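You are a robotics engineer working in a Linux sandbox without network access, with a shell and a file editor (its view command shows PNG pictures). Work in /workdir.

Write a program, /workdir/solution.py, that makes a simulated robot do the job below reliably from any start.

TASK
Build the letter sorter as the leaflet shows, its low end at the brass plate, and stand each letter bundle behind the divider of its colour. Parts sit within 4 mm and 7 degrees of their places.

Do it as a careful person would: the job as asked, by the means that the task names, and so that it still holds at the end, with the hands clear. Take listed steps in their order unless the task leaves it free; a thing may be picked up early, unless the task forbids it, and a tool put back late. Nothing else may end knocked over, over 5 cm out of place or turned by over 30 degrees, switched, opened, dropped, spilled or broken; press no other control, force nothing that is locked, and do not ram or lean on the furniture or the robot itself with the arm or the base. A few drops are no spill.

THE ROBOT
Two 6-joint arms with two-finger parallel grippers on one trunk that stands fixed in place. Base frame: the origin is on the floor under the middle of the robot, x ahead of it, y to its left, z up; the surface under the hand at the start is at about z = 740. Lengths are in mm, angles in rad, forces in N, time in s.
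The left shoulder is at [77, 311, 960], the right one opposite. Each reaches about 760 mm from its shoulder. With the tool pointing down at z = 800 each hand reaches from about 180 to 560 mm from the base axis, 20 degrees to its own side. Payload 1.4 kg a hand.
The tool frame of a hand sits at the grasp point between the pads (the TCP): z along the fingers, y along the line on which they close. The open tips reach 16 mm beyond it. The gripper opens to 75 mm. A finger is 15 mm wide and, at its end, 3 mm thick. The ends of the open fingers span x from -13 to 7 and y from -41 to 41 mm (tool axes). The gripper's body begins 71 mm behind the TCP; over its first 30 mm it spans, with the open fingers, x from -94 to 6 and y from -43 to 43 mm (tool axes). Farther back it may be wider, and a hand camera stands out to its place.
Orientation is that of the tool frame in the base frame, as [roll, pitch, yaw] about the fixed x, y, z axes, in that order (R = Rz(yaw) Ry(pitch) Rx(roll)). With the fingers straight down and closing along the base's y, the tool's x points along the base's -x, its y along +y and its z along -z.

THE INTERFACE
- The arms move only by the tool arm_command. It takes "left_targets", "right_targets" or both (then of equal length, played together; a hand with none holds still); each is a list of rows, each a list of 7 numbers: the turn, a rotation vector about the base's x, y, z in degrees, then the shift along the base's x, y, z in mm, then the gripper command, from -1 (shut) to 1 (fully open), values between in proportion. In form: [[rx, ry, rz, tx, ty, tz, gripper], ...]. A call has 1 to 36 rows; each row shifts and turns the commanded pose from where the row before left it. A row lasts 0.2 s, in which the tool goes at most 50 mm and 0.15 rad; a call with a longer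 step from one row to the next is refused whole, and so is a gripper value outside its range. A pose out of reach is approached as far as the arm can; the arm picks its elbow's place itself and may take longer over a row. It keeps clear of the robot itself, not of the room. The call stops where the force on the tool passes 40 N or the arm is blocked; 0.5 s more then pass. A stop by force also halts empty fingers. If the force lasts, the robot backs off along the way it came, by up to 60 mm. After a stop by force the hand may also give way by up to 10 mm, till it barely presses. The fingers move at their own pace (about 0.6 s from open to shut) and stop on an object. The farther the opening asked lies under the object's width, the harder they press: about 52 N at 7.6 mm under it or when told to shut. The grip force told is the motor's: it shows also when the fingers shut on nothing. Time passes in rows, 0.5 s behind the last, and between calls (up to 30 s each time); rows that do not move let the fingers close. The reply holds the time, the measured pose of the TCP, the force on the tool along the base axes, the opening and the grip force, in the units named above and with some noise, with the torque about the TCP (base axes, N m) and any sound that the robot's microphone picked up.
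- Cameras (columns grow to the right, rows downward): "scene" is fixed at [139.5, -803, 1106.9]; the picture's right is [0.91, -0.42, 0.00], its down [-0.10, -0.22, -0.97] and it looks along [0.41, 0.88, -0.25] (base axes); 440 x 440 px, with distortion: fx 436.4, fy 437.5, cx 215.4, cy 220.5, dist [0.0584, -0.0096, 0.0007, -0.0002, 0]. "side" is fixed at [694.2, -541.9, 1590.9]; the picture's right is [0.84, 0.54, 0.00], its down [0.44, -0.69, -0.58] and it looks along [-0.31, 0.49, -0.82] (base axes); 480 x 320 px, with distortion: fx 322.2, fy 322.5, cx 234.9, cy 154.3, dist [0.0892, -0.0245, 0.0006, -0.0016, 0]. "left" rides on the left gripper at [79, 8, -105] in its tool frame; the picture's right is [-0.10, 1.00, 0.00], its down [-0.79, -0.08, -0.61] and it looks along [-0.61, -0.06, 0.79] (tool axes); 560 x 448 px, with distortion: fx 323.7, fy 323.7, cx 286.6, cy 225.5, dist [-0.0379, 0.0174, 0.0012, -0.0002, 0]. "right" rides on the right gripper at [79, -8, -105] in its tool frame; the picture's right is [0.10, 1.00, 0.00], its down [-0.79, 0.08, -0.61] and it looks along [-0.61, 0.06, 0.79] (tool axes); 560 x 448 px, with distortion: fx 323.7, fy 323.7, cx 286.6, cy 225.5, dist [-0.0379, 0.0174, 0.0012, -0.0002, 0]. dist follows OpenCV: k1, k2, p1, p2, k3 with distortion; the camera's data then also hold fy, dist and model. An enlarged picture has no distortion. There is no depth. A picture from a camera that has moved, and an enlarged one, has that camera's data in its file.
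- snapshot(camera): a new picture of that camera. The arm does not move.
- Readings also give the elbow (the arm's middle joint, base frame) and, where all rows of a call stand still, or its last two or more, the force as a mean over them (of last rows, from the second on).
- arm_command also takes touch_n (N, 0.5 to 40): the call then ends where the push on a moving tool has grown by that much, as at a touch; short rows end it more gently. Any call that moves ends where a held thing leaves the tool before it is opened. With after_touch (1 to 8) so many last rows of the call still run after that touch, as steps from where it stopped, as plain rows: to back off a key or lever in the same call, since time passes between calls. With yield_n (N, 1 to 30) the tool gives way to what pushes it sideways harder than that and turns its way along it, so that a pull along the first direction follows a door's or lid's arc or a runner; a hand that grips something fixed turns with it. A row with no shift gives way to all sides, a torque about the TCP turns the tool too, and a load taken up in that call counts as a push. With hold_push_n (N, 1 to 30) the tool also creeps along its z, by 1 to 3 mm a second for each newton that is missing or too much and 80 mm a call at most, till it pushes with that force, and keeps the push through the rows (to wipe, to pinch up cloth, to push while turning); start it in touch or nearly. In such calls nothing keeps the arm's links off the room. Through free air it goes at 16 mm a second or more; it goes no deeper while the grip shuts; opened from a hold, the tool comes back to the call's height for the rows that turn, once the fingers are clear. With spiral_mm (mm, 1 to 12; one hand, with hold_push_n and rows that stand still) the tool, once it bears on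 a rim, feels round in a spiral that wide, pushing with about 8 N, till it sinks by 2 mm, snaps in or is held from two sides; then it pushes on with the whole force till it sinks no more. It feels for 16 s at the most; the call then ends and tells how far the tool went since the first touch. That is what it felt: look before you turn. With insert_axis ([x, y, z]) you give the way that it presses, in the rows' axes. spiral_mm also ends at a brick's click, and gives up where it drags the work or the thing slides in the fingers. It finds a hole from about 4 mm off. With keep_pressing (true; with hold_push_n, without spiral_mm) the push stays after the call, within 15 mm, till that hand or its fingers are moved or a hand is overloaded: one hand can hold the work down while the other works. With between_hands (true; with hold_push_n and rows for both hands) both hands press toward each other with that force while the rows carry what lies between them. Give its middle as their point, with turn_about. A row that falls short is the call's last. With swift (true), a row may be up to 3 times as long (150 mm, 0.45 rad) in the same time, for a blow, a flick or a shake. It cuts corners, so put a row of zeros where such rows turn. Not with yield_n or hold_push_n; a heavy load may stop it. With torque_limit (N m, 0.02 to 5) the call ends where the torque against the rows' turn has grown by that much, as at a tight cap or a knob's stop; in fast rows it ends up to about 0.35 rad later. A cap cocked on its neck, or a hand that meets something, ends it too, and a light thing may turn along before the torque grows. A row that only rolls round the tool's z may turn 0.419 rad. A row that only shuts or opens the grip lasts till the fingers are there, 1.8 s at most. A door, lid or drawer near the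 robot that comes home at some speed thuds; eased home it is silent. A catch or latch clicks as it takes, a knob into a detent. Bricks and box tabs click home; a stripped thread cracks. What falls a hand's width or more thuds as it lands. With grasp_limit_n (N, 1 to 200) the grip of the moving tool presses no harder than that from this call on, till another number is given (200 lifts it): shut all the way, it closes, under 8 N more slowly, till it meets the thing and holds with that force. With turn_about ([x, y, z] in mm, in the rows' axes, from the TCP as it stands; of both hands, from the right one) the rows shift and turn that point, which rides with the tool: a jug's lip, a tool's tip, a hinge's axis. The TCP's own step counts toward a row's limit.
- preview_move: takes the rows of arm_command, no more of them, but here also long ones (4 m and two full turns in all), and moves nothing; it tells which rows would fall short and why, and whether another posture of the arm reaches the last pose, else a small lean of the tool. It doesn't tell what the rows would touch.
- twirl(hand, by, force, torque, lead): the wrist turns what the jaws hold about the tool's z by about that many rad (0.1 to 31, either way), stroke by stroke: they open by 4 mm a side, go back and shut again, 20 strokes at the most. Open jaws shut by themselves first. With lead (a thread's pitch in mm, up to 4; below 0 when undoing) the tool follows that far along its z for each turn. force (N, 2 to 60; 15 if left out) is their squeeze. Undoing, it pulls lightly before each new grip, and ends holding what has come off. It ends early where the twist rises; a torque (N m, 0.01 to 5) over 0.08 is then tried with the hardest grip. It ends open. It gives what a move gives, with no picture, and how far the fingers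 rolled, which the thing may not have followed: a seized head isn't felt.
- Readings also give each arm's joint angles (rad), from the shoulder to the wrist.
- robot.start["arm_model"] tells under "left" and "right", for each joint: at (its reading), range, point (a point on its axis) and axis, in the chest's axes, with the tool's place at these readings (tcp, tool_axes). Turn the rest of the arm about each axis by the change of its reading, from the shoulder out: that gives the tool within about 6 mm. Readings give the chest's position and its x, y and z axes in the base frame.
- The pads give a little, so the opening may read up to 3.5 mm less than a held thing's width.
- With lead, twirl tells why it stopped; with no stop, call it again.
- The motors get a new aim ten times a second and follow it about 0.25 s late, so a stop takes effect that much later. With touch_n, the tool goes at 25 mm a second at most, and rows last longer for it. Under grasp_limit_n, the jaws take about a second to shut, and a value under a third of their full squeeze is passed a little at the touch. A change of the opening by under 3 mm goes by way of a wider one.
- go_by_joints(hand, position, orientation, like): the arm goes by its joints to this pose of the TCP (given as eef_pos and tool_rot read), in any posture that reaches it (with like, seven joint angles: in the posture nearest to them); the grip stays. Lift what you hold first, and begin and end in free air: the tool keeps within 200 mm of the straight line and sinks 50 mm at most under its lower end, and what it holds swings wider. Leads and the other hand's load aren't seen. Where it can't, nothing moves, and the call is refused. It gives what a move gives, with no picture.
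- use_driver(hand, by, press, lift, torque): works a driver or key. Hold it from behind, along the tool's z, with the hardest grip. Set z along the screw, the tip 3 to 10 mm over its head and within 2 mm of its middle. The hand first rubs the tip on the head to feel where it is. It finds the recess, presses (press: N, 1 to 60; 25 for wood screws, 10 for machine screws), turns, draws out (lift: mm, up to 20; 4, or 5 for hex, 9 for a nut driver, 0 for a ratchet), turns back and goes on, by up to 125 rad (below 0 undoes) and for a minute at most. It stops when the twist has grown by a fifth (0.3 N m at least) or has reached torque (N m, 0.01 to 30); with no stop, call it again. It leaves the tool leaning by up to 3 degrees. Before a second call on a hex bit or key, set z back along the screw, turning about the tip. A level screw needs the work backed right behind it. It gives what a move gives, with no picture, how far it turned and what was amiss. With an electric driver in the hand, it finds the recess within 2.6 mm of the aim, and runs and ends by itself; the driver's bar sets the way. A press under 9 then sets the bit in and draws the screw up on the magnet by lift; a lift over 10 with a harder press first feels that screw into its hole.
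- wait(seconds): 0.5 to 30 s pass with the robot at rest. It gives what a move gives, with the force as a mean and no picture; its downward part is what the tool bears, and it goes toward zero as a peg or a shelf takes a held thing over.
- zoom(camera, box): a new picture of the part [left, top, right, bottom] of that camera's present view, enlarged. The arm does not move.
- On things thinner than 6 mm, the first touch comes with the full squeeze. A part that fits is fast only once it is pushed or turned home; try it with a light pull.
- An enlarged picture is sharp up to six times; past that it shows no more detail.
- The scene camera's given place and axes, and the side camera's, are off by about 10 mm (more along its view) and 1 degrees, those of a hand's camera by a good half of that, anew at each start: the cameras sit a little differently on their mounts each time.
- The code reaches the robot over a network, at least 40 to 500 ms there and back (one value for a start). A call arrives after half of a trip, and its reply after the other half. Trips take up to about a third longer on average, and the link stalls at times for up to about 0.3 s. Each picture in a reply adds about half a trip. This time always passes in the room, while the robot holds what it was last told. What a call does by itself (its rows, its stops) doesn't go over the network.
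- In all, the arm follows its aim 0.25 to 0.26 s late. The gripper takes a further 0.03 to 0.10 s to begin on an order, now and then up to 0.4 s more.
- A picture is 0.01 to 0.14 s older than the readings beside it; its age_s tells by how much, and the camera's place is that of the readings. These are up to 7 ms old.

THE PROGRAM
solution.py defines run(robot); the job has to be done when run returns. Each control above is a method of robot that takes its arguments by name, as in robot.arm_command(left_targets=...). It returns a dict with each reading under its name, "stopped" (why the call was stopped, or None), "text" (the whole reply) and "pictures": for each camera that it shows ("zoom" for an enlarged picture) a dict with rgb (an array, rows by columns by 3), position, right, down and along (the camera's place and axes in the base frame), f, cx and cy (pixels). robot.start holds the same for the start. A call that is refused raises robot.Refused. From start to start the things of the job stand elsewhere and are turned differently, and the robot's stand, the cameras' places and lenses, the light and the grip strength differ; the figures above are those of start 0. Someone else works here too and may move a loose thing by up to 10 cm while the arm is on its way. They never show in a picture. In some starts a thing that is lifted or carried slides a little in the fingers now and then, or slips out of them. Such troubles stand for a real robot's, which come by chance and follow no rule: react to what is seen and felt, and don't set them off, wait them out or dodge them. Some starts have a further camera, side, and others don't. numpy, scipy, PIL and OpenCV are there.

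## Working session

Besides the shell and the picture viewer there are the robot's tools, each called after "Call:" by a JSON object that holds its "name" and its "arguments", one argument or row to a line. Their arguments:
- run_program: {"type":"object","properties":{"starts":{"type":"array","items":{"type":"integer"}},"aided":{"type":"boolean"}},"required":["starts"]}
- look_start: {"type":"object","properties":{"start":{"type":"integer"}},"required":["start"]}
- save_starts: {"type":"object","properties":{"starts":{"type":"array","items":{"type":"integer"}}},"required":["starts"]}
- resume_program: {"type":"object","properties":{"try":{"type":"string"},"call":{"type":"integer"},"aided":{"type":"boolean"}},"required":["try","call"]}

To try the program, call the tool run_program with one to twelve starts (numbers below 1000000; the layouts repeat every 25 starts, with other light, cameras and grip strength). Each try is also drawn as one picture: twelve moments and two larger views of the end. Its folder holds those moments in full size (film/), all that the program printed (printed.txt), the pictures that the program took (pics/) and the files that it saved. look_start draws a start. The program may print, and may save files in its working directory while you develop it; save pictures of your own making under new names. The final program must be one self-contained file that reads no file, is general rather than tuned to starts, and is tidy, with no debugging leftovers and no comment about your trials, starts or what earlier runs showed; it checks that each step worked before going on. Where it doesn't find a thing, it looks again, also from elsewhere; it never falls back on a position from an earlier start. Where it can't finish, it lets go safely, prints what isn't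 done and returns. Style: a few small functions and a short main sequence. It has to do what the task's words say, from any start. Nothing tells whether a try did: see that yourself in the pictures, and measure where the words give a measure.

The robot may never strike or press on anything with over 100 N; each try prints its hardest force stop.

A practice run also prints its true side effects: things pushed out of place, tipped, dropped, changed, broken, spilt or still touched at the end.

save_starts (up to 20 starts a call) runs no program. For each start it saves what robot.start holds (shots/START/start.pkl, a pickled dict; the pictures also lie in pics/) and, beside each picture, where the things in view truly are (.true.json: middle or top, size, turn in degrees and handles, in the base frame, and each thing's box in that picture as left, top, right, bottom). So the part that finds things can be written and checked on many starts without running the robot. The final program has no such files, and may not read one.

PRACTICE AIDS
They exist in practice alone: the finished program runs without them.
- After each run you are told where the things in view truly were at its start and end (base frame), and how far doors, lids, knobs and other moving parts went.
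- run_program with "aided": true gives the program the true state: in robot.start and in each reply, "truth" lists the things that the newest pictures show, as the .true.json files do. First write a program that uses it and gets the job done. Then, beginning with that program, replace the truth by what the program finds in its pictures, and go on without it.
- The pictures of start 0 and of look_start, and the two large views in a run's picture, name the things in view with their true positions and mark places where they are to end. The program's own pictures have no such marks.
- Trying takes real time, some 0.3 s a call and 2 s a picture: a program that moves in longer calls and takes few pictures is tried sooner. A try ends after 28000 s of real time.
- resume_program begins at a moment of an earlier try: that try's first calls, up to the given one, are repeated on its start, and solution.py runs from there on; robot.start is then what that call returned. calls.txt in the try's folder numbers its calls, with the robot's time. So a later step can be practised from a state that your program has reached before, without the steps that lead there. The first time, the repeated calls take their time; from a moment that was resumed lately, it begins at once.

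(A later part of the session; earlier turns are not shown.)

```bash
cd /workdir; cat src/e_see.py src/f_plan.py
```

```text
# ---------------------------------------------------------------- finding things

LOOSE_VIEW = (3, 3, 3, 14, 14, 14)  # spreads of beliefs: degrees about, then mm along, a thing's own x, y and z
PLAY, ASKEW = (2.5, .3, .6, 3, 1.2, .4), (2, 2, 2, 4, 4, 4)
SEEN, FOUND = .55, .64  # the share of its edges that a thing must show where it is expected, and elsewhere
WHOLE_TABLE = [(x, y) for x in (400, 550) for y in range(-375, 376, 150)]
VANTAGES = [((170, 190, 1130), (400, 150)), ((230, 330, 1130), (500, 30)), ((250, 330, 1150), (480, 330))]


class Lost(Trouble):
    """A base is not where it was last seen."""

    def __init__(self, base):
        super().__init__(f'the {base.name} is not where it was')
        self.base = base


class Missing(Trouble):
    """A part is not where it should be."""

    def __init__(self, part):
        super().__init__(f'the {part.name} is not where it should be')
        self.part = part


def calibrate(hand):
    """Finds the camera's cast from the table's colour, and how it sits on the hand from the fingers' outlines."""
    view = hand.look()
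    rgb = view.colours(view.project(np.mgrid[360:700:8, -500:500:8, TABLE:TABLE + 1][..., 0].T)).reshape(-1, 3)
    cast = np.ones(3)
    for _ in range(6):
        weight = likeness(rgb * cast, STUFF.index('table')) ** .3
        cast = TABLE_COLOUR / np.average(rgb, axis=0, weights=weight)
    hand.balance = hand.balance * cast
    view.T, view.rgb, view.riders = hand.given_mount, view.rgb * np.float32(cast), []
    fingers = SimpleNamespace(shape=finger_outlines(), T=np.eye(4))
    share = fit([view], [fingers], [], [(view, view.T, (.6, .6, .6, 6, 6, 9), None)], (60, 12, 4))
    if share > .75:
        hand.mount = view.T
    return share > .75


def standing(scene, base):
    """The beliefs that the parts on a base stand at their seats."""
    return [(part, base.T @ part.seat, ASKEW if part.loose else PLAY, None) for part in scene.group(base)[1:]]


def lock(hand, view, scene, base):
    """Fits the view to a base and its parts, and returns the share of their edges that it shows."""
    group, solids = scene.group(base), scene.things + [scene.other(hand)]
    loose = (view, view.T, LOOSE_VIEW, None)
    share = best_fit(view, group, solids, loose, (5, 5, 4), (40, 10, 4))
    if share < .35:
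        return share
    fit([view], group, solids, [loose], (4,))
    for belief in standing(scene, base):
        if belief[0].share < .7:
            best_fit(view, belief[:1], solids, belief, (4,), (18, 8, 4), (40, 10, 4))
    return fit([view], group, solids, [loose] + standing(scene, base), (4, 4))


def likely_poses(view, scene, base, yaws):
    """The poses of a base on the table at which its colours and those of its parts match the view best."""
    (maps, rays), eye = view.coarse(), view.T[:3, 3]
    maps[:, view.hidden(eye + 500 * (rays - eye), [])] = maps[:, -1] = .25
    grid = np.mgrid[-72:73:12, -72:73:12, :1].reshape(3, -1).T
    taken, found = np.array([other.T[:3, 3] for other in scene.bases if other is not base]), []
    for T in (on_table(*centre, yaw) for centre in WHOLE_TABLE for yaw in yaws):
        solids = [(thing.shape, T @ thing.seat) for thing in scene.group(base)]
        spots = np.concatenate([np.c_[apply(at, shape.spots[:, :3]), shape.spots[:, 3:6] @ at[:3, :3].T,
                                      shape.spots[:, 6]] for shape, at in solids])
        weight = (spots[:, 3:6] * unit(eye - spots[:, :3])).sum(1)
        seen = weight > .15
        seen[seen] = ~pierced(eye, spots[seen, :3], solids)
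        stuff, weight = spots[seen, 6].astype(int), weight[seen]
        weight *= 1 / weight.sum() + 1 / np.bincount(stuff, weight)[stuff] / len(set(stuff))  # rare colours count more
        score = maps[stuff, view.cells(spots[seen, :3] + grid[:, None])] @ weight
        score *= norm(T[:3, 3] + grid[:, None] - taken, axis=-1).min(1) > 160
        found.append((score.max(), shifted(T, grid[score.argmax()])))
    chosen = []
    for _, T in sorted(found, key=lambda item: -item[0]):
        if sum(norm((T - other)[:3, 3]) < 80 for other in chosen) < 6:
            chosen.append(T)
    return chosen[:12]


def adopt(hand, view, scene, base):
    """Takes the hand's height and tilt from a fitted view, and the base's place on the table."""
    change = stepped(view.T, -step_to(hand.T @ hand.mount, view.T) * FLAT) @ inv(view.T)
    scene.move(base, change @ base.T)
    view.T = change @ view.T
    hand.seen_from(view)


def search(hand, view, scene, base, yaws):
    """Looks for a base all over the table and tells whether the view shows it."""
    group, camera, trials = scene.group(base), view.T, []
    before = [thing.T for thing in group]
    for T in likely_poses(view, scene, base, yaws):
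        place_all([view] + group, [camera] + [T @ thing.seat for thing in group])
        trials.append((lock(hand, view, scene, base), view.T, [thing.T for thing in group]))
        if len(trials) > 3 and max(trial[0] for trial in trials) > .8:
            break
    share, view.T, poses = max(trials, key=lambda trial: trial[0])
    place_all(group, poses if share > FOUND else before)
    if share > FOUND:
        adopt(hand, view, scene, base)
    return share > FOUND


def sight(hand, scene, base, focus=None):
    """A fitted view of a base through the hand's camera."""
    view = hand.look(focus)
    share = lock(hand, view, scene, base)
    error = step_to(hand.read @ hand.mount, view.T)
    if share < SEEN or norm(error[:2]) > 10 or abs(error[5]) > 30:
        raise Lost(base)
    adopt(hand, view, scene, base)
    return view


def stand_back(hand, scene, vantage=0):
    (x, y, z), (ahead, aside) = VANTAGES[vantage]
    hand.travel(hand.aimed((x, y * hand.side, z), (ahead, aside * hand.side, TABLE + 20)), scene.headroom())


def find(hand, scene, base, yaws):
    """Looks over the whole table for a base, from one vantage after the other."""
    for vantage in range(len(VANTAGES)):
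        stand_back(hand, scene, vantage)
        if search(hand, hand.look(), scene, base, yaws):
            return
    raise Trouble(f'the {base.name} cannot be found')


def find_again(scene, base):
    for hand in scene.hands:
        stand_back(hand, scene)
    hand = min(scene.hands, key=lambda hand: 1000 * bool(hand.part) - hand.side * base.T[1, 3])
    hand.opening = 75
    find(hand, scene, base, bearing(base.T[:, 0]) + np.arange(-48, 49, 8))


def square_up(scene):
    """Has the right hand find the plinth too, and turns the scene so that both hands are seen where they are read."""
    (left, right), plinth, by_left = scene.hands, scene.plinth, scene.plinth.T
    find(right, scene, plinth, bearing(by_left[:, 0]) + np.arange(-16, 17, 8))
    seen, read = np.array([inv(by_left) @ left.T, inv(plinth.T) @ right.T]), np.array([left.read, right.read])
    T = on_table(0, 0, bearing((read[0] - read[1])[:, 3]) - bearing((seen[0] - seen[1])[:, 3]))
    T[:2, 3] = (read - T @ seen)[:, :2, 3].mean(0)
    scene.move(plinth, T)
    for hand, relative in zip(scene.hands, seen):
        hand.error = step_to(hand.read, T @ relative)


def table_front(view, plinth):
    """How near to the robot the table reaches in front of the plinth."""
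    start = apply(plinth.T, plinth.corners)[:, 0].min() - 15
    points = np.mgrid[start:150:-3, -150:151:10, TABLE:TABLE + 1][:, :, :, 0].transpose(1, 2, 0) + plinth.T[1, 3] * Y
    pixels = view.project(points)
    on_table_top = ((likeness(view.colours(pixels), STUFF.index('table')) > .2) & view.inside(pixels)).mean(1) > .4
    return points[np.argmin(on_table_top), 0, 0]


def end_face(end):
    """Points on an end face of the plinth, and which of them the brass plate would cover."""
    points = np.array([(x, -107, z) for x in np.r_[-84:-44:4, -28:29:4, 48:85:4] for z in (8, 12, 16)])
    return apply(end, points), abs(points[:, 0]) < 30


def plain_sight(eye, end, scene):
    """How squarely an eye sees an end face of the plinth, or zero where too much of it is hidden."""
    points, on_plate = end_face(end)
    free = ~pierced(eye, points, solids_of(scene.things))
    return -end[:3, 1] @ unit(eye - points.mean(0)) * (min(free[on_plate].mean(), free[~on_plate].mean()) > .6)


def face_brass_plate(scene):
    """Looks at an end of the plinth and turns its frame so that the brass plate is at -y."""
    plinth = scene.plinth
    eyes = [(hand, np.array([x, y * hand.side, 1070])) for hand in scene.hands
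            for x in (150, 250, 350) for y in (150, 250, 350, 420)]
    sights = [(hand, eye, turn) for hand, eye in eyes for turn in (0, 180)
              if hand.reach(hand.aimed(eye, plinth.T[:3, 3])) > 0]
    sights.sort(key=lambda s: -plain_sight(s[1], plinth.T @ pose(turn=s[2] * Z), scene))
    for hand, eye, turn in sights[:6]:
        hand.travel(hand.aimed(eye, plinth.T[:3, 3]), scene.headroom())
        sight(hand, scene, plinth)
        view = sight(hand, scene, plinth, apply(plinth.T, plinth.corners))
        points, on_plate = end_face(plinth.T @ pose(turn=turn * Z))
        free = ~view.hidden(points, solids_of(scene.things))
        yellowness = -tint(view.colours(view.project(points)[None])[0])[:, 1]
        stand_back(hand, scene)
        if min((free & on_plate).sum(), (free & ~on_plate).sum()) > 12:
            brass = np.median(yellowness[free & on_plate]) - np.median(yellowness[free & ~on_plate])
            if not .06 < brass < .14:
                plinth.T = plinth.T @ pose(turn=(turn if brass > .1 else turn + 180) * Z)
                return
    raise Trouble('the brass plate cannot be made out')


def survey(scene):
    (left, right), (boards, letters, plinth) = scene.hands, scene.bases
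    for hand in scene.hands:
        if not any(stand_back(hand, scene, vantage) or calibrate(hand) for vantage in range(len(VANTAGES))):
            raise Trouble(f'the {hand.name} camera does not show its fingers')
    find(left, scene, plinth, range(0, 180, 8))
    square_up(scene)
    find(left, scene, boards, range(0, 360, 8))
    find(right, scene, letters, range(0, 360, 8))
    scene.front = table_front(sight(left, scene, plinth), plinth)
    face_brass_plate(scene)


# ---------------------------------------------------------------- choosing grips and places

AMPLE = 20  # mm of reach in hand beyond which more is of no use


def grips_on(thing):
    """Tool poses in a thing's frame, and their awkwardness. The plinth is held by the strip beside a groove."""
    if thing.kind == 'plinth':
        spots = [pose((side * 77.6, along, 28), 90 * Z) for side in (-1, 1) for along in (-65, 0, 65)]
    elif thing.kind == 'rail':
        spots = [pose((x + 20, 0, max(38, top - thing.depth))) for x, top in zip(SLOT_X, STEP_Z[1:])]
    else:
        spots = [pose((x, 0, thing.size[2] - thing.depth)) for x in range(-66, 67, 22) if abs(x) < thing.size[0] / 2 - 12]
    leans = (0,) if thing.kind == 'plinth' else range(-40, 51, 10)
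    return columns((spot @ pose(turn=way * Z) @ DOWN @ pose(turn=-lean * Y), abs(lean) / 8 + norm(spot[:2, 3]) / 25)
                   for spot in spots for way in (0, 180) for lean in leans)


def room_for_hand(tools, opening, solids):
    """Whether the hand touches none of the solids, at each of the tool poses."""
    points = np.concatenate([apply(T, shape.samples[::2, :3]) for shape, T in solids])
    points, hand = points[points[:, 2] > TABLE + 30], hand_shape(opening)
    hand.box((10, -25, -125), (100, 25, -88))  # the camera on its bracket
    return np.array([clearance(points[norm(points - T[:3, 3], axis=1) < 170], [(hand, T)]).min(initial=9) > 1.2
                     for T in tools], bool)


def others_then(scene, part):
    """The other parts as solids, as they stand when it is the part's turn."""
    index = scene.parts.index(part)
    built = [(other.shape, scene.plinth.T @ other.place) for other in scene.parts[:index]]
    return built + solids_of(scene.parts[index + 1:])


def room_on_plinth(scene, part, grips):
    """The poses that a part may have on the plinth, and for each of them which of the grips can put it there."""
    places = np.array([part.place] + [part.place @ pose(turn=180 * Z)] * (part.kind != 'rail'))
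    solids = others_then(scene, part) + solids_of([scene.plinth])
    fits = np.tile((abs(grips[:, 1, 1]) > .9) & (grips[:, 2, 2] < -.4) & (grips[:, 2, 3] > 30), (len(places), 1))
    for place, some in zip(places, fits):
        some[some] = room_for_hand(scene.plinth.T @ place @ grips[some], part.release, solids)
    return places, fits


def ways_to_put(scene, part):
    """The grips on a part that leave room at both ends, the poses on the plinth that they lead to, their cost."""
    grips, cost = grips_on(part)
    free = room_for_hand(part.T @ grips, part.opening(), others_then(scene, part) + solids_of([part]))
    places, fits = room_on_plinth(scene, part, grips)
    place, grip = np.nonzero(fits & free)
    if not len(grip):
        raise Trouble(f'there is no room to grip the {part.name}')
    return grips[grip], places[place], cost[grip]


def spare_reach(hand, *tools):
    """The least reach in hand at the tool poses and a little above them; a lack of it counts threefold."""
    margins = [hand.reach(shifted(T, up * Z)) for T in tools for up in (0, 40)]
    least = np.min(np.broadcast_arrays(*margins), axis=0)
    return np.minimum(least, AMPLE) + 2 * np.minimum(least, 0)


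def can_slide(scene, base, step):
    """Whether a base stays on the table and off the others when it is slid by the step."""
    rim = base.shape.samples[::3, :3] * (1, 1, 0) + 10 * Z
    others = solids_of(other for other in scene.bases if other is not base)
    path = np.array([apply(stepped(base.T, step * share), rim) for share in np.linspace(0, 1, 8)])
    gaps = clearance(path, others).min(1)
    return path[-1, :, 0].min() > min(scene.front - 10, path[0, :, 0].min()) and gaps.min() >= min(10, gaps[0] - 1)


def best_slide(scene, base, turns, xs, merit):
    """The slide of a base that is worth the most, by the merit of the changes of pose; None if it best stays."""
    steps = np.array([(0, 0, turn, x, y, 0) for turn in turns for x in xs for y in range(-45, 46, 15)])
    steps = steps[[not step.any() or can_slide(scene, base, step) for step in steps]]
    changes = np.array([stepped(base.T, step) @ inv(base.T) for step in steps])
    effort = norm(steps * (0, 0, 5, 1, 2, 0), axis=1)
    best = np.argmin(effort / 25 + 5 * (effort > 0) - merit(changes[:, None]))
    return steps[best] if effort[best] else None


def plinth_slide(scene):
    """The slide that brings the places of all parts that are still to be put in into reach."""
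    def merit(changes):
        total = sum(spare_reach(hand, changes[:, 0] @ scene.plinth.T @ hand.part.place @ inv(hand.hold))
                    for hand in scene.hands if hand.part)
        for part in scene.parts:
            if part.base in scene.holders and not part.loose:
                grips, places, cost = ways_to_put(scene, part)
                drawn_near = shifted(part.T, -X * max(0, part.T[0, 3] - 480))
                reach = spare_reach(scene.hand_for(part), drawn_near @ grips, changes @ scene.plinth.T @ places @ grips)
                total += (reach - cost / 4).max(1)
        return total / len(scene.group(scene.plinth))
    return best_slide(scene, scene.plinth, range(-30, 31, 10), range(-220, 61, 10), merit)


def holder_slide(scene, part):
    """The slide of its holder that brings a part into reach; for the last part, that takes the holder back."""
    hand, holder, (grips, places, cost) = scene.hand_for(part), part.base, ways_to_put(scene, part)

    def merit(changes):
        if scene.group(holder) == [holder, part]:
            astray = holder.dragged + (changes[:, 0] @ holder.T - holder.T)[:, :3, 3]
            return -norm(astray, axis=1) * (norm(holder.dragged) > 25)
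        return (spare_reach(hand, changes @ part.T @ grips, scene.plinth.T @ places @ grips) - cost / 4).max(1)
    return best_slide(scene, holder, [0], range(-220, 221, 10), merit)


def best_way(scene, part):
    """The grip on a part, and the pose on the plinth that it then gets."""
    grips, places, cost = ways_to_put(scene, part)
    reach = spare_reach(scene.hand_for(part), part.T @ grips, scene.plinth.T @ places @ grips)
    best = np.argmax(reach - scene.shuffled(cost, 2))
    return grips[best], places[best]


def best_handle(scene, base, step):
    """The hand, the thing and the grip by which a base is slid: its nearest part, or else the bare plinth itself."""
    thing = min(scene.group(base)[1:] or [base], key=lambda part: part.T[0, 3] + 1000 * (part.kind == 'bundle'))
    grips, cost = grips_on(thing)
    start, end = thing.T @ grips, stepped(base.T, step) @ inv(base.T) @ thing.T @ grips
    bystanders = [base] + [part for part in scene.parts if part.base is not base]
    for tools, things in ((start, scene.parts), (end, bystanders)):
        cost += 100 * ~room_for_hand(tools, thing.opening() + 4, solids_of(things))
    hands, cost = scene.hands if base is scene.plinth else [scene.hand_for(thing)], scene.shuffled(cost, 2)
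    merits = np.array([spare_reach(hand, start, end) - cost - abs(start[:, 1, 3] - hand.shoulder[1]) / 100
                       - 1000 * bool(hand.part) for hand in hands])
    which, best = np.unravel_index(merits.argmax(), merits.shape)
    return hands[which], thing, grips[best]


def lookout(hand, scene, place, tool):
    """A pose from which the hand's camera sees a part at its place at a slant, well away from the tool that holds it."""
    target = apply(place, 50 * Z)
    eyes = np.mgrid[120:461:30, 220:491:30, 1020:1101:40].reshape(3, -1).T * (1, hand.side, 1)
    poses = np.array([hand.aimed(eye, target) for eye in eyes])
    slant = np.degrees(np.arccos(abs(unit((eyes - target)[:, :2]) @ place[:2, 1])))
    room = [norm((apply(T, HAND_CORNERS)[:, None] - apply(tool, HAND_CORNERS))[..., :2], axis=-1).min() for T in poses]
    cost = abs(slant - 45) + norm(eyes - target, axis=1) / 8 + norm(poses[:, :3, 3] - hand.T[:3, 3], axis=1) / 30
    cost += np.interp(room, (0, 100, 140), (1000, 30, 0)) + 20 * np.maximum(0, 10 - hand.reach(poses))
    return poses[np.argmin(scene.shuffled(cost, 30))]
```

```bash
cd /workdir; cat src/g_handle.py src/h_fetch.py src/i_job.py
```

```text
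# ---------------------------------------------------------------- handling things

def home_in(hand, goal, look, tolerance, out=Z):
    """Moves to the pose that goal() gives and looks, until the fingertips or the foot of the part are there.

    It always arrives from above, so that the joints' friction acts as it will on the way down.
    """
    for attempt in range(7):
        hand.go(shifted(goal(), max(10, (hand.T - goal())[:3, 3] @ out) * out), goal(), pace=15)
        look()
        points = apply(hand.hold, hand.part.corners[::2]) if hand.part else [(-15, 0, 16), (15, 0, 16)]
        off = apply(hand.T, points) - apply(hand.eased(goal()), points)
        if norm(off - .6 * np.outer(off @ out, out), axis=1).max() < tolerance + attempt / 8:
            return
    raise Trouble(f'the {hand.name} hand does not settle where it should')


def approach(hand, scene, thing, grip, opening):
    """Has the other hand make way, and moves to above the grip on a thing."""
    other = scene.other(hand)
    if other.side * other.T[1, 3] < 100 or scene.plinth in (thing, thing.base) or thing.loose:
        stand_back(other, scene, 2)
    hand.opening = opening
    hand.travel(thing.T @ grip, scene.headroom())


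def eye_on(hand, scene, thing):
    """Measures with the hand's camera where a thing is, on its base or in the other hand."""
    if scene.other(hand).part is thing:
        belief = (thing, thing.T, (4, 4, 4, 12, 12, 12), None)
        if best_fit(hand.look(), [thing], [thing, scene.other(hand)], belief, (6, 4), (18, 6, 4), (50, 12, 4)) < .45:
            raise Trouble(f'the {thing.name} is not seen in the other hand')
    else:
        sight(hand, scene, thing.base or thing)
        if thing.share < .35:
            raise Missing(thing) if thing.base else Lost(thing)


def take(hand, scene, thing, grip, out=Z):
    """Comes to a thing from the direction out, and closes on it at the grip. Returns its pose in the tool frame."""
    eye_on(hand, scene, thing)
    width, clear = thing.width(grip), ((apply(thing.T, thing.corners) - (thing.T @ grip)[:3, 3]) @ out).max() + 28
    for up in [clear] + [20] * int(clear > 65):
        home_in(hand, lambda: shifted(thing.T @ grip, up * out), lambda: eye_on(hand, scene, thing),
                np.clip((hand.opening - width) / 6, .7, 2.5), out)
    hand.go(thing.T @ grip, pace=8)
    off = own_step(thing.T @ grip, hand.T) * (0, 1, 0, 1, 0, 1)
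    tilted = 40 * np.sqrt(1 - min(1, abs(grip[:3, 1]).max()) ** 2)  # a slant grip shuts only as the thing is lifted
    if not -2.8 < hand.grip(0) + 1 - width < 2.8 + tilted or abs(off[5]) > 12:
        let_go(hand, thing, out, max(thing.release, width + 4))
        raise Trouble(f'the grip on the {thing.name} has failed')
    return inv(grip @ pose(off[3:], off[:3]))


def let_go(hand, thing, out=Z, opening=None):
    """Opens the hand and draws it back."""
    hand.part = None
    hand.grip(opening or thing.release)
    hand.go(shifted(hand.T, (thing.depth + 40) * out))


def drag(hand, scene, base, goal):
    """Takes the base that the hand has hold of to the goal, in short pulls between which the hand eases its weight off."""
    start, target, hold = hand.T, goal @ inv(base.T) @ hand.T, inv(hand.T) @ base.T
    for _ in range(int(norm(step_to(start, target)[3:]) / 25) + 8):
        step = step_to(hand.T, target)
        length = norm(step[2:5] * (2, 1, 1))
        if length < 5:
            return
        step[2:5] *= min(1, 25 / length)
        step[5] = min(0, step[5]) + max(0, hand.force[2]) / 3
        hand.follow([stepped(hand.T, step)], pace=6)
        scene.move(base, stepped(start, step_to(start, hand.T) * FLAT) @ hold)


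def slide(scene, base, step):
    """Drags a base over the table by the step, and looks where it has got to."""
    hand, thing, grip = best_handle(scene, base, step)
    approach(hand, scene, thing, grip, thing.opening())
    take(hand, scene, thing, grip)
    start = base.T
    with suppress(Trouble):
        drag(hand, scene, base, stepped(start, step))
    try:
        hand.relax()
        let_go(hand, thing)
        sight(hand, scene, base)
    except Lost:
        find_again(scene, base)
    finally:
        base.dragged += (base.T - start)[:3, 3]


def close_up(observer, scene, part):
    """A fitted view of the plinth, enlarged on it and on the part."""
    focus = np.concatenate([apply(thing.T, thing.corners) for thing in (scene.plinth, part)])
    return sight(observer, scene, scene.plinth, focus)


def watch(hand, scene):
    """Measures the part in the hand against the plinth, with the other hand's camera and with the hand's own."""
    part, plinth = hand.part, scene.plinth
    side, own = close_up(scene.other(hand), scene, part), hand.look()
    movers = [side, own, part] + scene.group(plinth)[1:]
    start, trials = [mover.T for mover in movers], []
    for radii in ((), (6, 4), (18, 6, 4), (50, 12, 4)):
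        place_all(movers, start)
        fit([side], [part], scene.things + [hand], [(part, part.T, (3, 4, 3, 12, 12, 12), None)], radii)
        own.T = part.T @ inv(hand.hold) @ hand.mount
        side.riders = side.riders[:1] + [(hand.shape, inv(side.T) @ own.T @ inv(hand.mount))]
        beliefs = [(side, side.T, LOOSE_VIEW, None), (own, own.T, LOOSE_VIEW, None),
                   (part, inv(hand.mount) @ hand.hold, (.7, 2, .7, 4, 1, 4), own)] + standing(scene, plinth)
        share = fit([side, own], scene.group(plinth) + [part], scene.things, beliefs, (12, 5, 4))
        trials.append(((share + part.share) / 2, [mover.T for mover in movers]))
        side.riders = side.riders[:1]
        if trials[-1][0] > .87:
            break
    share, poses = max(trials, key=lambda trial: trial[0])
    place_all(movers, poses if share > FOUND else start)
    if share <= FOUND:
        raise Trouble(f'the {part.name} is not seen in the hand')
    hand.hold = inv(own.T @ inv(hand.mount)) @ part.T
    hand.seen_from(own)


def in_place(scene, part, aside, above):
    """Whether the corners of a part's foot lie no farther aside of and above their places, and it stands upright."""
    goal = scene.plinth.T @ part.place
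    off = apply(part.T, part.corners[::2]) - apply(goal, part.corners[::2])
    return norm(off[:, :2], axis=1).max() < aside and abs(off[:, 2]).max() < above and near(part.T, goal, 9, 6.5)


def put(hand, scene):
    """Carries the part in the hand to its place on the plinth, seats it and lets go."""
    part, plinth = hand.part, scene.plinth
    # A rail wedges when its far end rubs on the groove's end. After a miss, the aim goes a little to either side.
    aside = pose((.6 * np.sign(inv(hand.hold)[0, 3]) * (part.kind == 'rail'), (0, .8, -.8)[scene.troubles % 3], 0))

    def above(up):
        return shifted(plinth.T @ part.place @ aside @ inv(hand.hold), up * Z)

    if not near(hand.T, above(25), 15, 15):
        hand.travel(above(0), scene.headroom())
    watch(hand, scene)
    if not near(hand.eased(above(0)), above(0), 60, 12):
        raise Trouble(f'the place of the {part.name} is out of reach')
    for up, tolerance in part.hovers:
        home_in(hand, lambda: above(up), lambda: watch(hand, scene), tolerance)
    hand.go(above(-3), pace=5)
    watch(hand, scene)
    if not in_place(scene, part, 3.2, 11.5):
        raise Trouble(f'the {part.name} has not gone in')
    part.base, part.seat = plinth, part.place
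    let_go(hand, part)


# ---------------------------------------------------------------- fetching a part that has fallen

def unexplained(view, scene, part):
    """For a view's coarse cells: the depth of what is known to be there, and how much better each stuff would suit."""
    (maps, rays), eye = view.coarse(), view.T[:3, 3]
    known = [thing for thing in scene.things if thing is not part]
    solids = solids_of(known) + [scene.table()] + [(shape, view.T @ T) for shape, T in view.riders]
    depths = np.array([first_hit(eye, rays, [solid]) for solid in solids])
    stuffs = [np.unique(thing.shape.samples[:, 12]).astype(int) for thing in known] + [[STUFF.index('table')]] * 2
    expected = np.array([maps[own].max(0) for own in stuffs])[depths.argmin(0), np.arange(len(rays))]
    gains = maps - np.where(np.isfinite(depths.min(0)), expected, 1)
    gains[:, -1] = 0
    return depths.min(0), gains


def likely_rests(view, scene, part):
    """The poses in which a part would best account for the colours that nothing else accounts for."""
    (depth, gains), spots, eye, random = unexplained(view, scene, part), part.shape.spots, view.T[:3, 3], scene.random
    middle, count = part.corners.mean(0), 6000

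    def merit(turns, places):
        R = turns.as_matrix().swapaxes(1, 2)
        points = (spots[:, :3] - middle) @ R + places[:, None]
        cells, away = view.cells(points), (points - eye) @ view.T[:3, 2]
        area = ((spots[:, 3:6] @ R) * (eye - points)).sum(-1).clip(0) / away ** 3
        return (gains[spots[:, 6].astype(int), cells] * area * (away < depth[cells] + 4)).sum(1)

    def lowest(turns):
        return TABLE - ((part.corners - middle) @ turns.as_matrix()[:, 2].T).min(0)

    for flat in (True, False) * 3:
        turns = Rotation.from_euler('yxz', random.random((count, 3)) * 360, degrees=True)
        if flat:
            turns = Rotation.from_euler('xz', np.c_[random.choice([-90, 90], count), random.random(count) * 360], degrees=True)
        heights = lowest(turns) + random.choice([0, 24, 24, 100 * random.random()], count)
        places = np.c_[apply(part.T, middle)[:2] + random.normal(0, 80, (count, 2)), heights]
        for spread in (16, 12, 9, 7, 5, 4, 3, 2):
            best = np.argsort(-merit(turns, places))[:100].repeat(20)
            turns = Rotation.from_rotvec(random.normal(0, spread * .7, (2000, 3)) * (Z if flat else 1), degrees=True) * turns[best]
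            places = places[best] + random.normal(0, spread, (2000, 3))
            places[:, 2] = np.maximum(places[:, 2], lowest(turns))
        best = merit(turns, places).argmax()
        for flip in (0 * Z, 180 * X, 180 * Y, 180 * Z):
            yield pose(places[best], turns[best].as_rotvec(degrees=True)) @ pose(turn=flip) @ pose(-middle)


# ---------------------------------------------------------------- the job

def arrange(scene, part):
    """Slides the plinth and the part's holder as far as it takes to have both in reach."""
    for _ in range(5):
        settled = scene.arranged is not None and near(scene.arranged, scene.plinth.T, 30, 10)
        if not settled and (step := plinth_slide(scene)) is not None:
            slide(scene, scene.plinth, step)
        elif part.base in scene.holders and (step := holder_slide(scene, part)) is not None:
            slide(scene, part.base, step)
            scene.arranged = None
        else:
            break
    scene.arranged = scene.plinth.T


def build(scene, part):
    """Puts a part in, from its holder or from wherever an earlier attempt has left it, and checks it."""
    hand, plinth = scene.hand_for(part), scene.plinth
    observer = scene.other(hand)
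    arrange(scene, part)
    if not hand.part:
        grip, part.place = best_way(scene, part)
        hand.hold = inv(grip)
        approach(hand, scene, part, grip)
    observer.opening, place = 75, plinth.T @ part.place
    observer.travel(lookout(observer, scene, place, place @ inv(hand.hold)), scene.headroom())
    if not hand.part:
        hand.hold = take(hand, scene, part, grip)
        hand.part, part.base = part, None
        hand.go(shifted(hand.T, 25 * Z), pace=6)
    sight(observer, scene, plinth)
    put(hand, scene)
    close_up(observer, scene, part)
    if part.share < .3 or not in_place(scene, part, 4, 3.5):
        raise Trouble(f'the {part.name} has not stayed in its place')


def recover(scene, trouble):
    """Finds out how things stand after a trouble."""
    for hand in scene.hands:
        if (part := hand.part) and hand.width < 1:
            hand.part, part.base, hand.opening = None, scene.holders[part.kind == 'bundle'], 75
            part.T = part.base.T @ part.seat
            stand_back(hand, scene)
            sight(hand, scene, part.base)
            if part.share < .55:
                raise RuntimeError('a part has been dropped')
    scene.arranged = None
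    if isinstance(trouble, Lost):
        find_again(scene, trouble.base)


def persist(task, scene, *arguments):
    """Does a task, and after a trouble takes stock and tries again."""
    last = None
    for scene.troubles in range(10):
        try:
            if last:
                recover(scene, last)
            return task(scene, *arguments)
        except Trouble as trouble:
            print(f'Trying again: {trouble}.')
            last = trouble
    raise Trouble('one step fails again and again')


def run(robot):
    scene = Scene(robot)
    persist(survey, scene)
    for part in scene.parts:
        persist(build, scene, part)
    for hand in scene.hands:
        stand_back(hand, scene)
```

```bash
cd /workdir; cat dev/dbg.py dev/mkres.py dev/t17.py dev/vt.py dev/ed.py dev/t10.py dev/ov.py
```

```text
# ---- development only
import time as _t, pickle as _pk, traceback as _tb
np.set_printoptions(precision=1, suppress=True, linewidth=200, legacy='1.25')
def heading(T): return bearing(T[:, 0])
_log = open('log.txt', 'w')
_S = SimpleNamespace(n=0, t=0, truth={}, scene=None, depth=0, ov=0, last=None, shares=[])
def L(*a): print('%3d %4.0f' % (_S.n, _S.t), ' ' * _S.depth, ' '.join(' '.join(map(str, a)).split()).replace('[ ', '[').replace(' ]', ']').replace('-0. ', '0 ').replace('. ', ' ').replace('.]', ']'), file=_log, flush=True)
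class Spy:
    def __init__(s, r):
        s.r = r; s.start = r.start; s.Refused = r.Refused; s.keep(r.start)
    def keep(s, rep):
        tr = rep.get('truth')
        if tr:
            tr = tr['things'] if isinstance(tr, dict) and 'things' in tr else tr
            _S.truth = tr
    def __getattr__(s, k):
        f = getattr(s.r, k)
        def g(**kw):
            rep = f(**kw); _S.n += 1; _S.t = rep.get('t', _S.t); s.keep(rep); _S.last = rep
            if rep.get('stopped') and 'left the tool' in rep['stopped']: print('DROP', _S.n, [(h.part.name, h.T[:3, 3].round()) for h in _S.scene.hands if h.part], rep['stopped'][:18])
            if rep.get('stopped'): L('STOPPED', rep['stopped'], rep['text'][:200].replace('\n', ' | '))
            if k == 'arm_command':
                for line in rep['text'].split('\n'):
                    if 'out of reach' in line: L('TEXT', line[:300], [np.round(v, 2).tolist() for kk, v in rep.items() if 'joint angles' in kk])
                for line in rep['text'].split('\n'):
                    if 'sound' in line.lower() or 'heard' in line.lower(): L('SOUND', line[:200])
            return rep
        return g
def overlay(view, things, solids, k=2):
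    im = cv2.resize(np.clip(view.rgb[..., ::-1], 0, 255).astype(np.uint8), None, fx=k, fy=k, interpolation=cv2.INTER_CUBIC)
    for t in things:
        s = visible_edges(view, t.shape, t.T, [(o.shape, o.T) for o in solids])
        if not len(s): continue
        off, st, g, w = edge_candidates(view, s, 4)
        ok = ((abs(off) < 1.3) & (st > .15)).any(1)
        for u, o in zip((view.project(s[:, :3]) + .5) * k - .5, ok): cv2.circle(im, tuple(np.round(u * 4).astype(int)), 4, (0, 255, 0) if o else (255, 0, 255), -1, 8, 2)
    return im
def true_T(thing):
    name = {'plinth': 'sorter plinth', 'first rail': 'stepped rail', 'second rail': 'stepped rail'}.get(thing.name, thing.name.replace(' bundle', ' letter bundle'))
    c = [t for t in _S.truth if t['name'] == name]
    if not c: return None
    t = min(c, key=lambda t: norm(np.array(t['centre']) - apply(thing.T, Z * t['size'][2] / 2)))
    return t
def rel_err(part):
    "estimate minus truth of the part's middle, in the plinth's frame"
    pl = _S.scene.plinth; a, b = true_T(part), true_T(pl)
    if not a or not b: return ''
    P = on_table(*b['centre'][:2], b['yaw'])
    tr = apply(inv(P), a['centre']); es = apply(inv(pl.T) @ part.T, Z * a['size'][2] / 2)
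    return 'err %s yaw %.1f tilt %s' % (es - tr, (heading(inv(pl.T) @ part.T) - a['yaw'] + b['yaw'] + 90) % 180 - 90, a['tilt'])
def base_err(base):
    a = true_T(base)
    if not a: return ''
    return 'err %s %.1f' % (base.T[:2, 3] - a['centre'][:2], (heading(base.T) - a['yaw'] + 180) % 360 - 180)
def wrap(name, before=None, after=None, owner=None):
    f = getattr(owner, name) if owner else globals()[name]
    def g(*a, **k):
        if before: L(name, before(*a, **k))
        _S.depth += bool(before)
        try: r = f(*a, **k)
        except Trouble as e:
            L('!!', name, e); raise
        finally: _S.depth -= bool(before)
        if after:
            o = after(r, *a, **k)
            if o is not None: L(name, o)
        return r
    setattr(owner, name, g) if owner else globals().__setitem__(name, g)
_fits = []
def _fit_after(r, views, things, solids, beliefs, radii):
    _fits.append((r, views, things, solids)); del _fits[:-6]
def _save(tag, views, things, solids):
    for i, v in enumerate(views):
        cv2.imwrite('ov_%03d_%s%d.jpg' % (_S.n, tag, i), overlay(v, things, solids, 1.5), [1, 88])
def _dump(tag, **k):
    sc = _S.scene
    _pk.dump(dict(T={t.name: t.T for t in sc.things}, base={t.name: t.base and t.base.name for t in sc.things}, seat={t.name: t.seat for t in sc.things}, truth=_S.truth,
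                  place={t.name: t.place for t in sc.things}, dragged={t.name: t.dragged for t in sc.things}, front=sc.front, arranged=sc.arranged,
                  hands={h.name: dict(opening=h.opening, given_mount=h.given_mount, lens={k: v for k, v in h.lens.items() if k != 'rgb'}, T=h.T, read=h.read, mount=h.mount, balance=h.balance, width=h.width, hold=h.hold, part=h.part and h.part.name) for h in sc.hands}, **k),
             open('st_%03d_%s.pkl' % (_S.n, tag), 'wb'))
def _sight_after(v, hand, scene, base, *a, **k):
    if v is None: return '%s %s None' % (hand.name, base.name)
    _save('s', [v], scene.group(base), scene.things + [scene.other(hand)]); _dump('s', view=v.T)
    return '%s %s %.2f (%s) e %s %s' % (hand.name[0], base.name[:6], _S.share, ' '.join('%d' % (10 * t.share) for t in scene.group(base)), hand.error, base_err(base))
def _watch_after(res, hand, scene, *a, **k):
    r, views, things, solids = _fits[-1]; part = hand.part or things[-1]
    _save('w', views, things, solids); _dump('w', views=[v.T for v in views])
    off = own_step(scene.plinth.T @ part.place, part.T)
    f = _S.last.get(hand.name + '_ft_force')
    return '%.2f %.2f off %s hold %s %s' % (part.share, r, off, own_step(_S.hold0, hand.hold), rel_err(part))
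def _take_after(r, hand, scene, thing, grip, *a, **k):
    _S.hold0 = inv(grip)
    return 'width %.1f off %s' % (hand.width, own_step(thing.T @ grip, hand.T))
def _follow_after(r, hand, poses, *a, **k):
    return '%s %d -> %s lag %s F %s' % (hand.name[0], len(poses), hand.T[:3, 3], step_to(hand.read, hand.aim), np.array(_S.last[hand.name + '_ft_force']).round())
wrap('fit', after=_fit_after)
wrap('lock', after=lambda r, *a, **k: (setattr(_S, 'share', r), _S.shares.append(r))[0])
wrap('calibrate', after=lambda r, h: '%s %s %s' % (h.name, r, own_step(h.given_mount, h.mount)))
wrap('search', after=lambda r, h, v, sc, b, *a: (_save('f', [v], sc.group(b), sc.things), '%s %s %s %s %s' % (b.name, r, b.T[:2, 3], round(heading(b.T)), base_err(b)) + ' shares ' + ' '.join('%.2f' % x for x in _S.shares[-6:]))[1])
_sight0 = sight
def sight(hand, scene, base, *a, **k):
    try: return _sight0(hand, scene, base, *a, **k)
    except Lost:
        v = _fits[-1][1][0]; _save('x', [v], scene.group(base), scene.things); _dump('x', view=hand.T @ hand.mount); L('lost %.2f' % _S.share, base_err(base)); raise
wrap('sight', after=_sight_after)
wrap('watch', after=_watch_after)
wrap('table_front', after=lambda r, *a: r)
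wrap('face_brass_plate', before=lambda sc: '', after=lambda r, sc: base_err(sc.plinth))
wrap('take', before=lambda h, sc, t, g, *a, **k: '%s %s x %d lean %d' % (h.name, t.name, g[0, 3], np.degrees(np.arcsin(-g[2, 0]))), after=_take_after)
wrap('slide', before=lambda sc, b, s: '%s %s' % (b.name, s), after=lambda r, sc, b, s: 'dragged %s' % b.dragged)
wrap('square_up', after=lambda r, sc: '%s %s %s' % (sc.hands[0].error, sc.hands[1].error, base_err(sc.plinth)))
wrap('plinth_slide', after=lambda r, sc: str(r))
wrap('recover', before=lambda *a: '')
wrap('put', before=lambda h, *a: h.part.name)
wrap('let_go', before=lambda h, *a: '')
wrap('build', before=lambda sc, p: p.name)
wrap('follow', after=_follow_after, owner=Hand)
wrap('grip', after=lambda r, h, o: '%s %s -> %.1f' % (h.name[0], o, r), owner=Hand)
wrap('__init__', after=lambda r, sc, *a: setattr(_S, 'scene', sc), owner=Scene)
_run = run
def run(robot):
    t0 = _t.process_time()
    try: _run(Spy(robot))
    except Exception: print(_tb.format_exc()[-60:]); L(_tb.format_exc())
    print('calls', _S.n, 't', _S.t, 'cpu %d' % (_t.process_time() - t0))
"""usage: mkres.py rundir call [snippet]: builds a solution that restores the scene of that call and goes on"""
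import sys,glob,pickle,base64,subprocess,numpy as np
sys.path.insert(0,'/workdir/dev')
from common import load_start
d,n=sys.argv[1],int(sys.argv[2])
f=[f for f in sorted(glob.glob(d+'/st_*.pkl'),key=lambda f:int(f.split('/')[-1].split('_')[1])) if int(f.split('/')[-1].split('_')[1])<=n][-1];print(f)
S=pickle.load(open(f,'rb'));S.pop('truth')
if 'place' not in S:
    st,_=load_start(int(d.rstrip('/').split('start')[-1]));S['start']={k:v for k,v in st.items() if k!='pictures'}
    S['start']['pictures']={h:{k:v for k,v in st['pictures'][h].items() if k!='rgb'} for h in ('left','right')}
body=open(sys.argv[3]).read() if len(sys.argv)>3 else 'def resumed(robot, scene):\n    work(robot, scene)\n'
open('/workdir/dev/res.py','w').write('''import base64 as _b64
_STATE = _pk.loads(_b64.b64decode(%r))
def _restore(robot):
    S = _STATE; now = robot.start
    blank = np.zeros((448, 560, 3), np.uint8)
    if 'start' in S: robot.start = dict(S['start'], pictures={h: dict(p, rgb=blank) for h, p in S['start']['pictures'].items()})
    else: robot.start = dict(now, pictures={h: dict(H['lens'], rgb=blank) for h, H in S['hands'].items()})
    if 'left_eef_pos' not in robot.start: robot.start.update(now := robot.wait(seconds=.5), pictures=robot.start['pictures'])
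    sc = Scene(robot); by = {t.name: t for t in sc.things}
    if 'left_eef_pos' not in now: now = robot.wait(seconds=.5)
    for t in sc.things:
        t.T, t.base, t.seat = S['T'][t.name], by.get(S['base'][t.name]), S['seat'][t.name]
        t.place = S['place'][t.name] if 'place' in S else t.seat if t.base is sc.plinth else t.place
        t.dragged = S.get('dragged', {}).get(t.name, np.zeros(3))
    sc.front, sc.arranged = S.get('front', 290), S.get('arranged', sc.plinth.T)
    for h in sc.hands:
        H = S['hands'][h.name]
        h.mount, h.balance, h.hold, h.part = H['mount'], H['balance'], H['hold'], by.get(H['part'])
        h.given_mount, h.error = H.get('given_mount', h.given_mount), step_to(H['read'], H['T'])
        h.opening = H.get('opening', 0 if h.part else H['width']); h.note(now); h.aim = h.read
        if h.part: _S.hold0 = h.hold
    return sc
%s
def _run(robot):
    _S.n = %d
    resumed(robot, _restore(robot))
'''%(base64.b64encode(pickle.dumps(S)).decode(),body,n))
subprocess.run(['/workdir/dev/build.sh','dbg','res'])
from vt import *
def setup(d,n,prev,name):
    d=rundir(d);sc,_,S,by=load_state(d,prev);sc.front=S['front'];part=by[name];h=sc.hand_for(part)
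    for hh in sc.hands: hh.given_mount=S['hands'][hh.name]['given_mount'];hh.lens=dict(S['hands'][hh.name]['lens'],rgb=hh.lens['rgb'])
    h.part=None;h.shape=hand_shape(75);h.robot.f=pic_of(d,n);v=h.look();part.base=None
    return sc,h,v,part
if __name__=='__main__':
  ims=[]
  for d,n,prev,name in (('/workdir/runs/020_start14',218,215,'green divider'),('/workdir/runs/020_start18',125,122,'blue divider')):
    sc,h,v,part=setup(d,n,prev,name);cam=v.T;T0=part.T;part.T=pose((0,0,-1000))
    for b in sc.bases:
        v.T=cam;print(b.name,lock(h,v,sc,b),step_to(cam,v.T))
    v.T=cam;lock(h,v,sc,sc.plinth);adopt(h,v,sc,sc.plinth);part.T=T0
    t=time.time();res=[]
    dep,g=unexplained(v,sc,part);G=cv2.resize((128+127*g[int(part.shape.samples[0,12])].reshape(112,140)).astype(np.uint8),(700,560),interpolation=0)
    for T in list(likely_rests(v,sc,part)):
        part.T=T;s=best_fit(v,[part],sc.things,(part,T,(6,6,6,12,12,12),None),(12,6,4),(30,10,4));res.append((s,part.T))
    print(time.time()-t,np.array([r[0] for r in res]).reshape(-1,4))
    s,part.T=max(res,key=lambda r:r[0]);print(s,apply(part.T,part.corners.mean(0)),part.T[:3,:3])
    ims+=[cv2.resize(overlay(v,[part],sc.things,2),(700,560)),cv2.cvtColor(G,cv2.COLOR_GRAY2BGR)]
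  cv2.imwrite('a.png',np.vstack([np.hstack(ims[:2]),np.hstack(ims[2:])]))
import sys,time,os; sys.path.insert(0,'/workdir/dev')
from common import load_start,json,glob,pickle
from mont import mont
for f in sorted(glob.glob('/workdir/src/[a-z]_*.py')): exec(compile(open(f).read() if 'a_geom' in f else open(f).read(),f,'exec'))
np.set_printoptions(precision=2,suppress=True,linewidth=160,legacy='1.25')
def heading(T): return bearing(T[:, 0])
def load_pic(f):
    p=json.load(open(f.replace('.png','.json')));p['rgb']=cv2.imread(f)[...,::-1]
    return p
def true_poses(s):
    d,T=load_start(s%25)
    return [on_table(*T[n]['centre'][:2],T[n]['yaw']) for n in ('board holder','letter holder','sorter plinth')]
def overlay(view,things,solids,k=2):
    im=cv2.resize(np.clip(view.rgb[...,::-1],0,255).astype(np.uint8),None,fx=k,fy=k,interpolation=cv2.INTER_CUBIC)
    for t in things:
        s=visible_edges(view,t.shape,t.T,[(o.shape,o.T) for o in solids])
        if not len(s): continue
        off,st,g,w=edge_candidates(view,s,4)
        ok=((abs(off)<1.3)&(st>.15)).any(1)
        for u,o in zip((view.project(s[:,:3])+.5)*k-.5,ok): cv2.circle(im,tuple(np.round(u*4).astype(int)),4,(0,255,0) if o else (255,0,255),-1,8,2)
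    return im
class Still:
    def __init__(s,st,f=None): s.start,_=load_start(st%25);s.f=f
    def zoom(s,camera,box): return dict(pictures=dict(zoom=load_pic(s.f)))
def rundir(d):
    return d if os.path.isdir(d) else sorted(glob.glob('/workdir/runs/*_start%s'%d))[-1]
def pic_of(d,n):
    z=[int(l.split()[0]) for l in open(d+'/calls.txt') if 'zoom' in l]
    return sorted(glob.glob(d+'/pics/*_zoom.png'),key=lambda f:int(f.split('/')[-1].split('_')[0]))[z.index(n)]
def load_state(d,n,tag=None):
    d=rundir(str(d));f=sorted(glob.glob(d+'/st_%03d_%s.pkl'%(n,tag or '*')))[0];S=pickle.load(open(f,'rb'))
    sc=Scene(Still(int(d.split('start')[-1])));by={t.name:t for t in sc.things}
    for t in sc.things: t.T,t.base,t.seat=S['T'][t.name],by.get(S['base'][t.name]),S['seat'][t.name]
    for h in sc.hands:
        H=S['hands'][h.name];h.read,h.mount,h.balance,h.width,h.hold,h.part=H['read'],H['mount'],H['balance'],H['width'],H['hold'],by.get(H['part'])
        h.error=step_to(h.read,H['T']);h.shape=hand_shape(h.width)
    views=[]
    Ts=S['views'] if 'views' in S else [S['view']]
    for k,T in zip(range(n-len(Ts)+1,n+1),Ts):
        p=load_pic(pic_of(d,k));h=min(sc.hands,key=lambda h:norm((h.T@h.mount)[:3,3]-T[:3,3]))
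        v=View(p,T,h.balance,[(h.shape,inv(h.mount))]);v.hand=h;v.pic=p;views.append(v)
    return sc,views,S,by
def residuals(view,thing,solids,radius=5):
    "per model edge: middle, direction, n, median px offset, px per mm along the local axes"
    s=visible_edges(view,thing.shape,thing.T,[(o.shape,o.T) for o in solids])
    if not len(s): return []
    off,st,g,w=edge_candidates(view,s,radius);loc=apply(inv(thing.T),s[:,:3]);d=s[:,3:6]@thing.T[:3,:3];g=g@thing.T[:3,:3]
    foot=loc-(loc*d).sum(1,keepdims=True)*d;key=np.round(np.c_[foot,d*10],1)+0.;out=[]
    for k in np.unique(key,axis=0):
        m=(key==k).all(1)&(st[:,0]>.1)
        if m.sum()>2: out.append((k[:3],k[3:]/10,m.sum(),np.median(off[m,0]),np.median(st[m,0]),g[m].mean(0)))
    return out
def sub(p,a,b):
    p='/workdir/'+(p if '/' in p else __import__('glob').glob('/workdir/src/'+p+'_*.py')[0][9:])
    s=open(p).read();assert s.count(a)==1,(p,s.count(a),a);open(p,'w').write(s.replace(a,b))
from vt import *
edge=[280,300,300,300,283,290,295,305,280,240,230,320,330,300,290,285,290,285,240,230,300,300,280,355,290]
def desc(g):
    lean=np.degrees(np.arcsin(-g[2,0]));return '%d/%d'%(g[0,3],round(lean))
for st in map(int,sys.argv[1:]) if len(sys.argv)>1 else range(25):
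    t=time.time();sc=Scene(Still(st));TP=true_poses(st)
    for b,T in zip(sc.bases,TP): sc.move(b,T)
    sc.front=edge[st];s=plinth_slide(sc);o='%d yaw %d P%s'%(st,heading(TP[2]),None if s is None else s[2:5])
    if s is not None:
        h,th,g=best_handle(sc,sc.plinth,s);o+=' %s %d'%(h.name[0],spare_reach(h,sc.plinth.T@g));sc.move(sc.plinth,stepped(sc.plinth.T,s))
    for p in sc.parts:
        s=holder_slide(sc,p)
        if s is not None: o+=' H%s'%s[3:5];p.base.dragged+=s[3:];sc.move(p.base,stepped(p.base.T,s))
        g,pl=best_way(sc,p);h=sc.hand_for(p)
        a,b=spare_reach(h,p.T@g),spare_reach(h,sc.plinth.T@pl@g)
        o+=' '+desc(g)+('(%d,%d)'%(a,b) if min(a,b)<12 else '')
        ob=sc.other(h);tool=sc.plinth.T@pl@g;L=lookout(ob,sc,sc.plinth.T@pl,tool);room=norm((apply(L, HAND_CORNERS) - tool[:3, 3])[:, :2], axis=1).min()
        eye=(L@ob.mount)[:3,3];sl=np.degrees(np.arccos(abs(unit((eye-(sc.plinth.T@pl)[:3,3])[:2])@(sc.plinth.T@pl)[:2,1])))
        if room<180 or ob.reach(L)<8 or abs(sl-45)>25: o+='[r%d s%d %d]'%(room,sl,ob.reach(L))
        p.base,p.seat,p.T=sc.plinth,pl,sc.plinth.T@pl
    print(o,'t%d'%(time.time()-t))
import sys,glob,os; sys.path.insert(0,'/workdir/dev')
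from vt import *
d=sys.argv[1]
if not os.path.isdir(d): d=sorted(glob.glob('/workdir/runs/*_start'+d))[-1]
fs=[]
for k in sys.argv[2].split(','):
    fs+=sorted(glob.glob(d+'/ov_%03d_*'%int(k))) if k.isdigit() else [pic_of(d,int(k[1:]))]
if os.path.exists('/workdir/dev/a.png'): os.remove('/workdir/dev/a.png')
n=len(fs);mont(fs,'/workdir/dev/a.png',cols=1 if n==1 else 2 if n<5 else 3,**(dict(W=840,H=672) if n<3 else dict(W=700,H=560) if n<5 else {}))
```

```bash
cd /workdir; ls runs | tail -30; grep -rh "STOPPED" runs/*/log.txt | sed 's/^ *[0-9]* *[0-9]* *//' | cut -c1-130 | sed 's/[0-9]\+/N/g' | sort | uniq -c | sort -rn | head -20; grep -rh "Refused" runs/*/log.txt runs/*/printed.txt | sort | uniq -c | head; cat dev/mont.py; ls runs/014_start0/pics | tail -5; ls runs/014_start0 | grep st_ | tail -4; tail -8 runs/014_start0/calls.txt | cut -c1-150
```

```text
013_start2
013_start23
013_start3
013_start4
014_start0
014_start1
014_start12
014_start2
015_start1
016_start1
017_start1
018_start1
019_start1
019_start10
019_start11
019_start2
019_start5
019_start7
019_start8
019_start9
020_start1
020_start10
020_start13
020_start14
020_start15
020_start16
020_start17
020_start18
020_start19
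020_start20
      5 STOPPED stopped in row N (left hand): the force on the tool passed its limit at N N (the readings are from after the stop); the c
      4 STOPPED stopped in row N (right hand): the force on the tool passed its limit at N N (the readings are from after the stop); the 
      3 STOPPED stopped in row N (left hand): the held thing left the tool; the commanded pose is now the measured one t: N.N | left_ee
      2 STOPPED stopped in row N (left hand): the arm was blocked; the commanded pose is now the measured one t: N.N | left_eef_pos: [N
      1 STOPPED stopped in row N (right hand): the held thing left the tool; the commanded pose is now the measured one t: N.N | left_ee
      1 STOPPED stopped in row N (right hand): the arm was blocked; the commanded pose is now the measured one t: N.N | left_eef_pos: [N
      1 ['Refused', 'start']
import cv2,glob,numpy as np,sys
def mont(fs,out='dev/a.png',cols=3,W=560,H=448):
    ims=[]
    for f in fs:
        i=cv2.imread(f) if isinstance(f,str) else f
        s=min(W/i.shape[1],H/i.shape[0]); i=cv2.resize(i,None,fx=s,fy=s,interpolation=cv2.INTER_AREA if s<1 else cv2.INTER_CUBIC) if s!=1 else i.copy()
        i=cv2.copyMakeBorder(i,0,H-i.shape[0],0,W-i.shape[1],0)
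        if isinstance(f,str): cv2.putText(i,f.split('/')[-1][:-4],(5,15),0,0.5,(0,255,255),1)
        ims.append(i)
    while len(ims)%cols: ims.append(np.zeros_like(ims[0]))
    cv2.imwrite(out,np.vstack([np.hstack(ims[i:i+cols]) for i in range(0,len(ims),cols)]))
if __name__=='__main__':
    d=sys.argv[1]
    fs=[f for f in sorted(glob.glob(d+'/pics/*.png')) if '/000_' not in f]
    if len(sys.argv)>2: fs=[f for k in sys.argv[2].split(',') for f in fs if int(f.split('/')[-1].split('_')[0])==int(k)]
    mont(fs,cols=min(3,len(fs)) if len(fs)!=4 else 2)
459_zoom.png
461_zoom.json
461_zoom.png
465_zoom.json
465_zoom.png
st_411_s.pkl
st_413_s.pkl
st_415_s.pkl
st_419_s.pkl
413 966.0 s zoom
414 968.1 s arm_command
415 968.5 s zoom
416 971.4 s arm_command
417 973.2 s arm_command
418 975.6 s arm_command
419 976.0 s zoom
420 981.0 s arm_command
```

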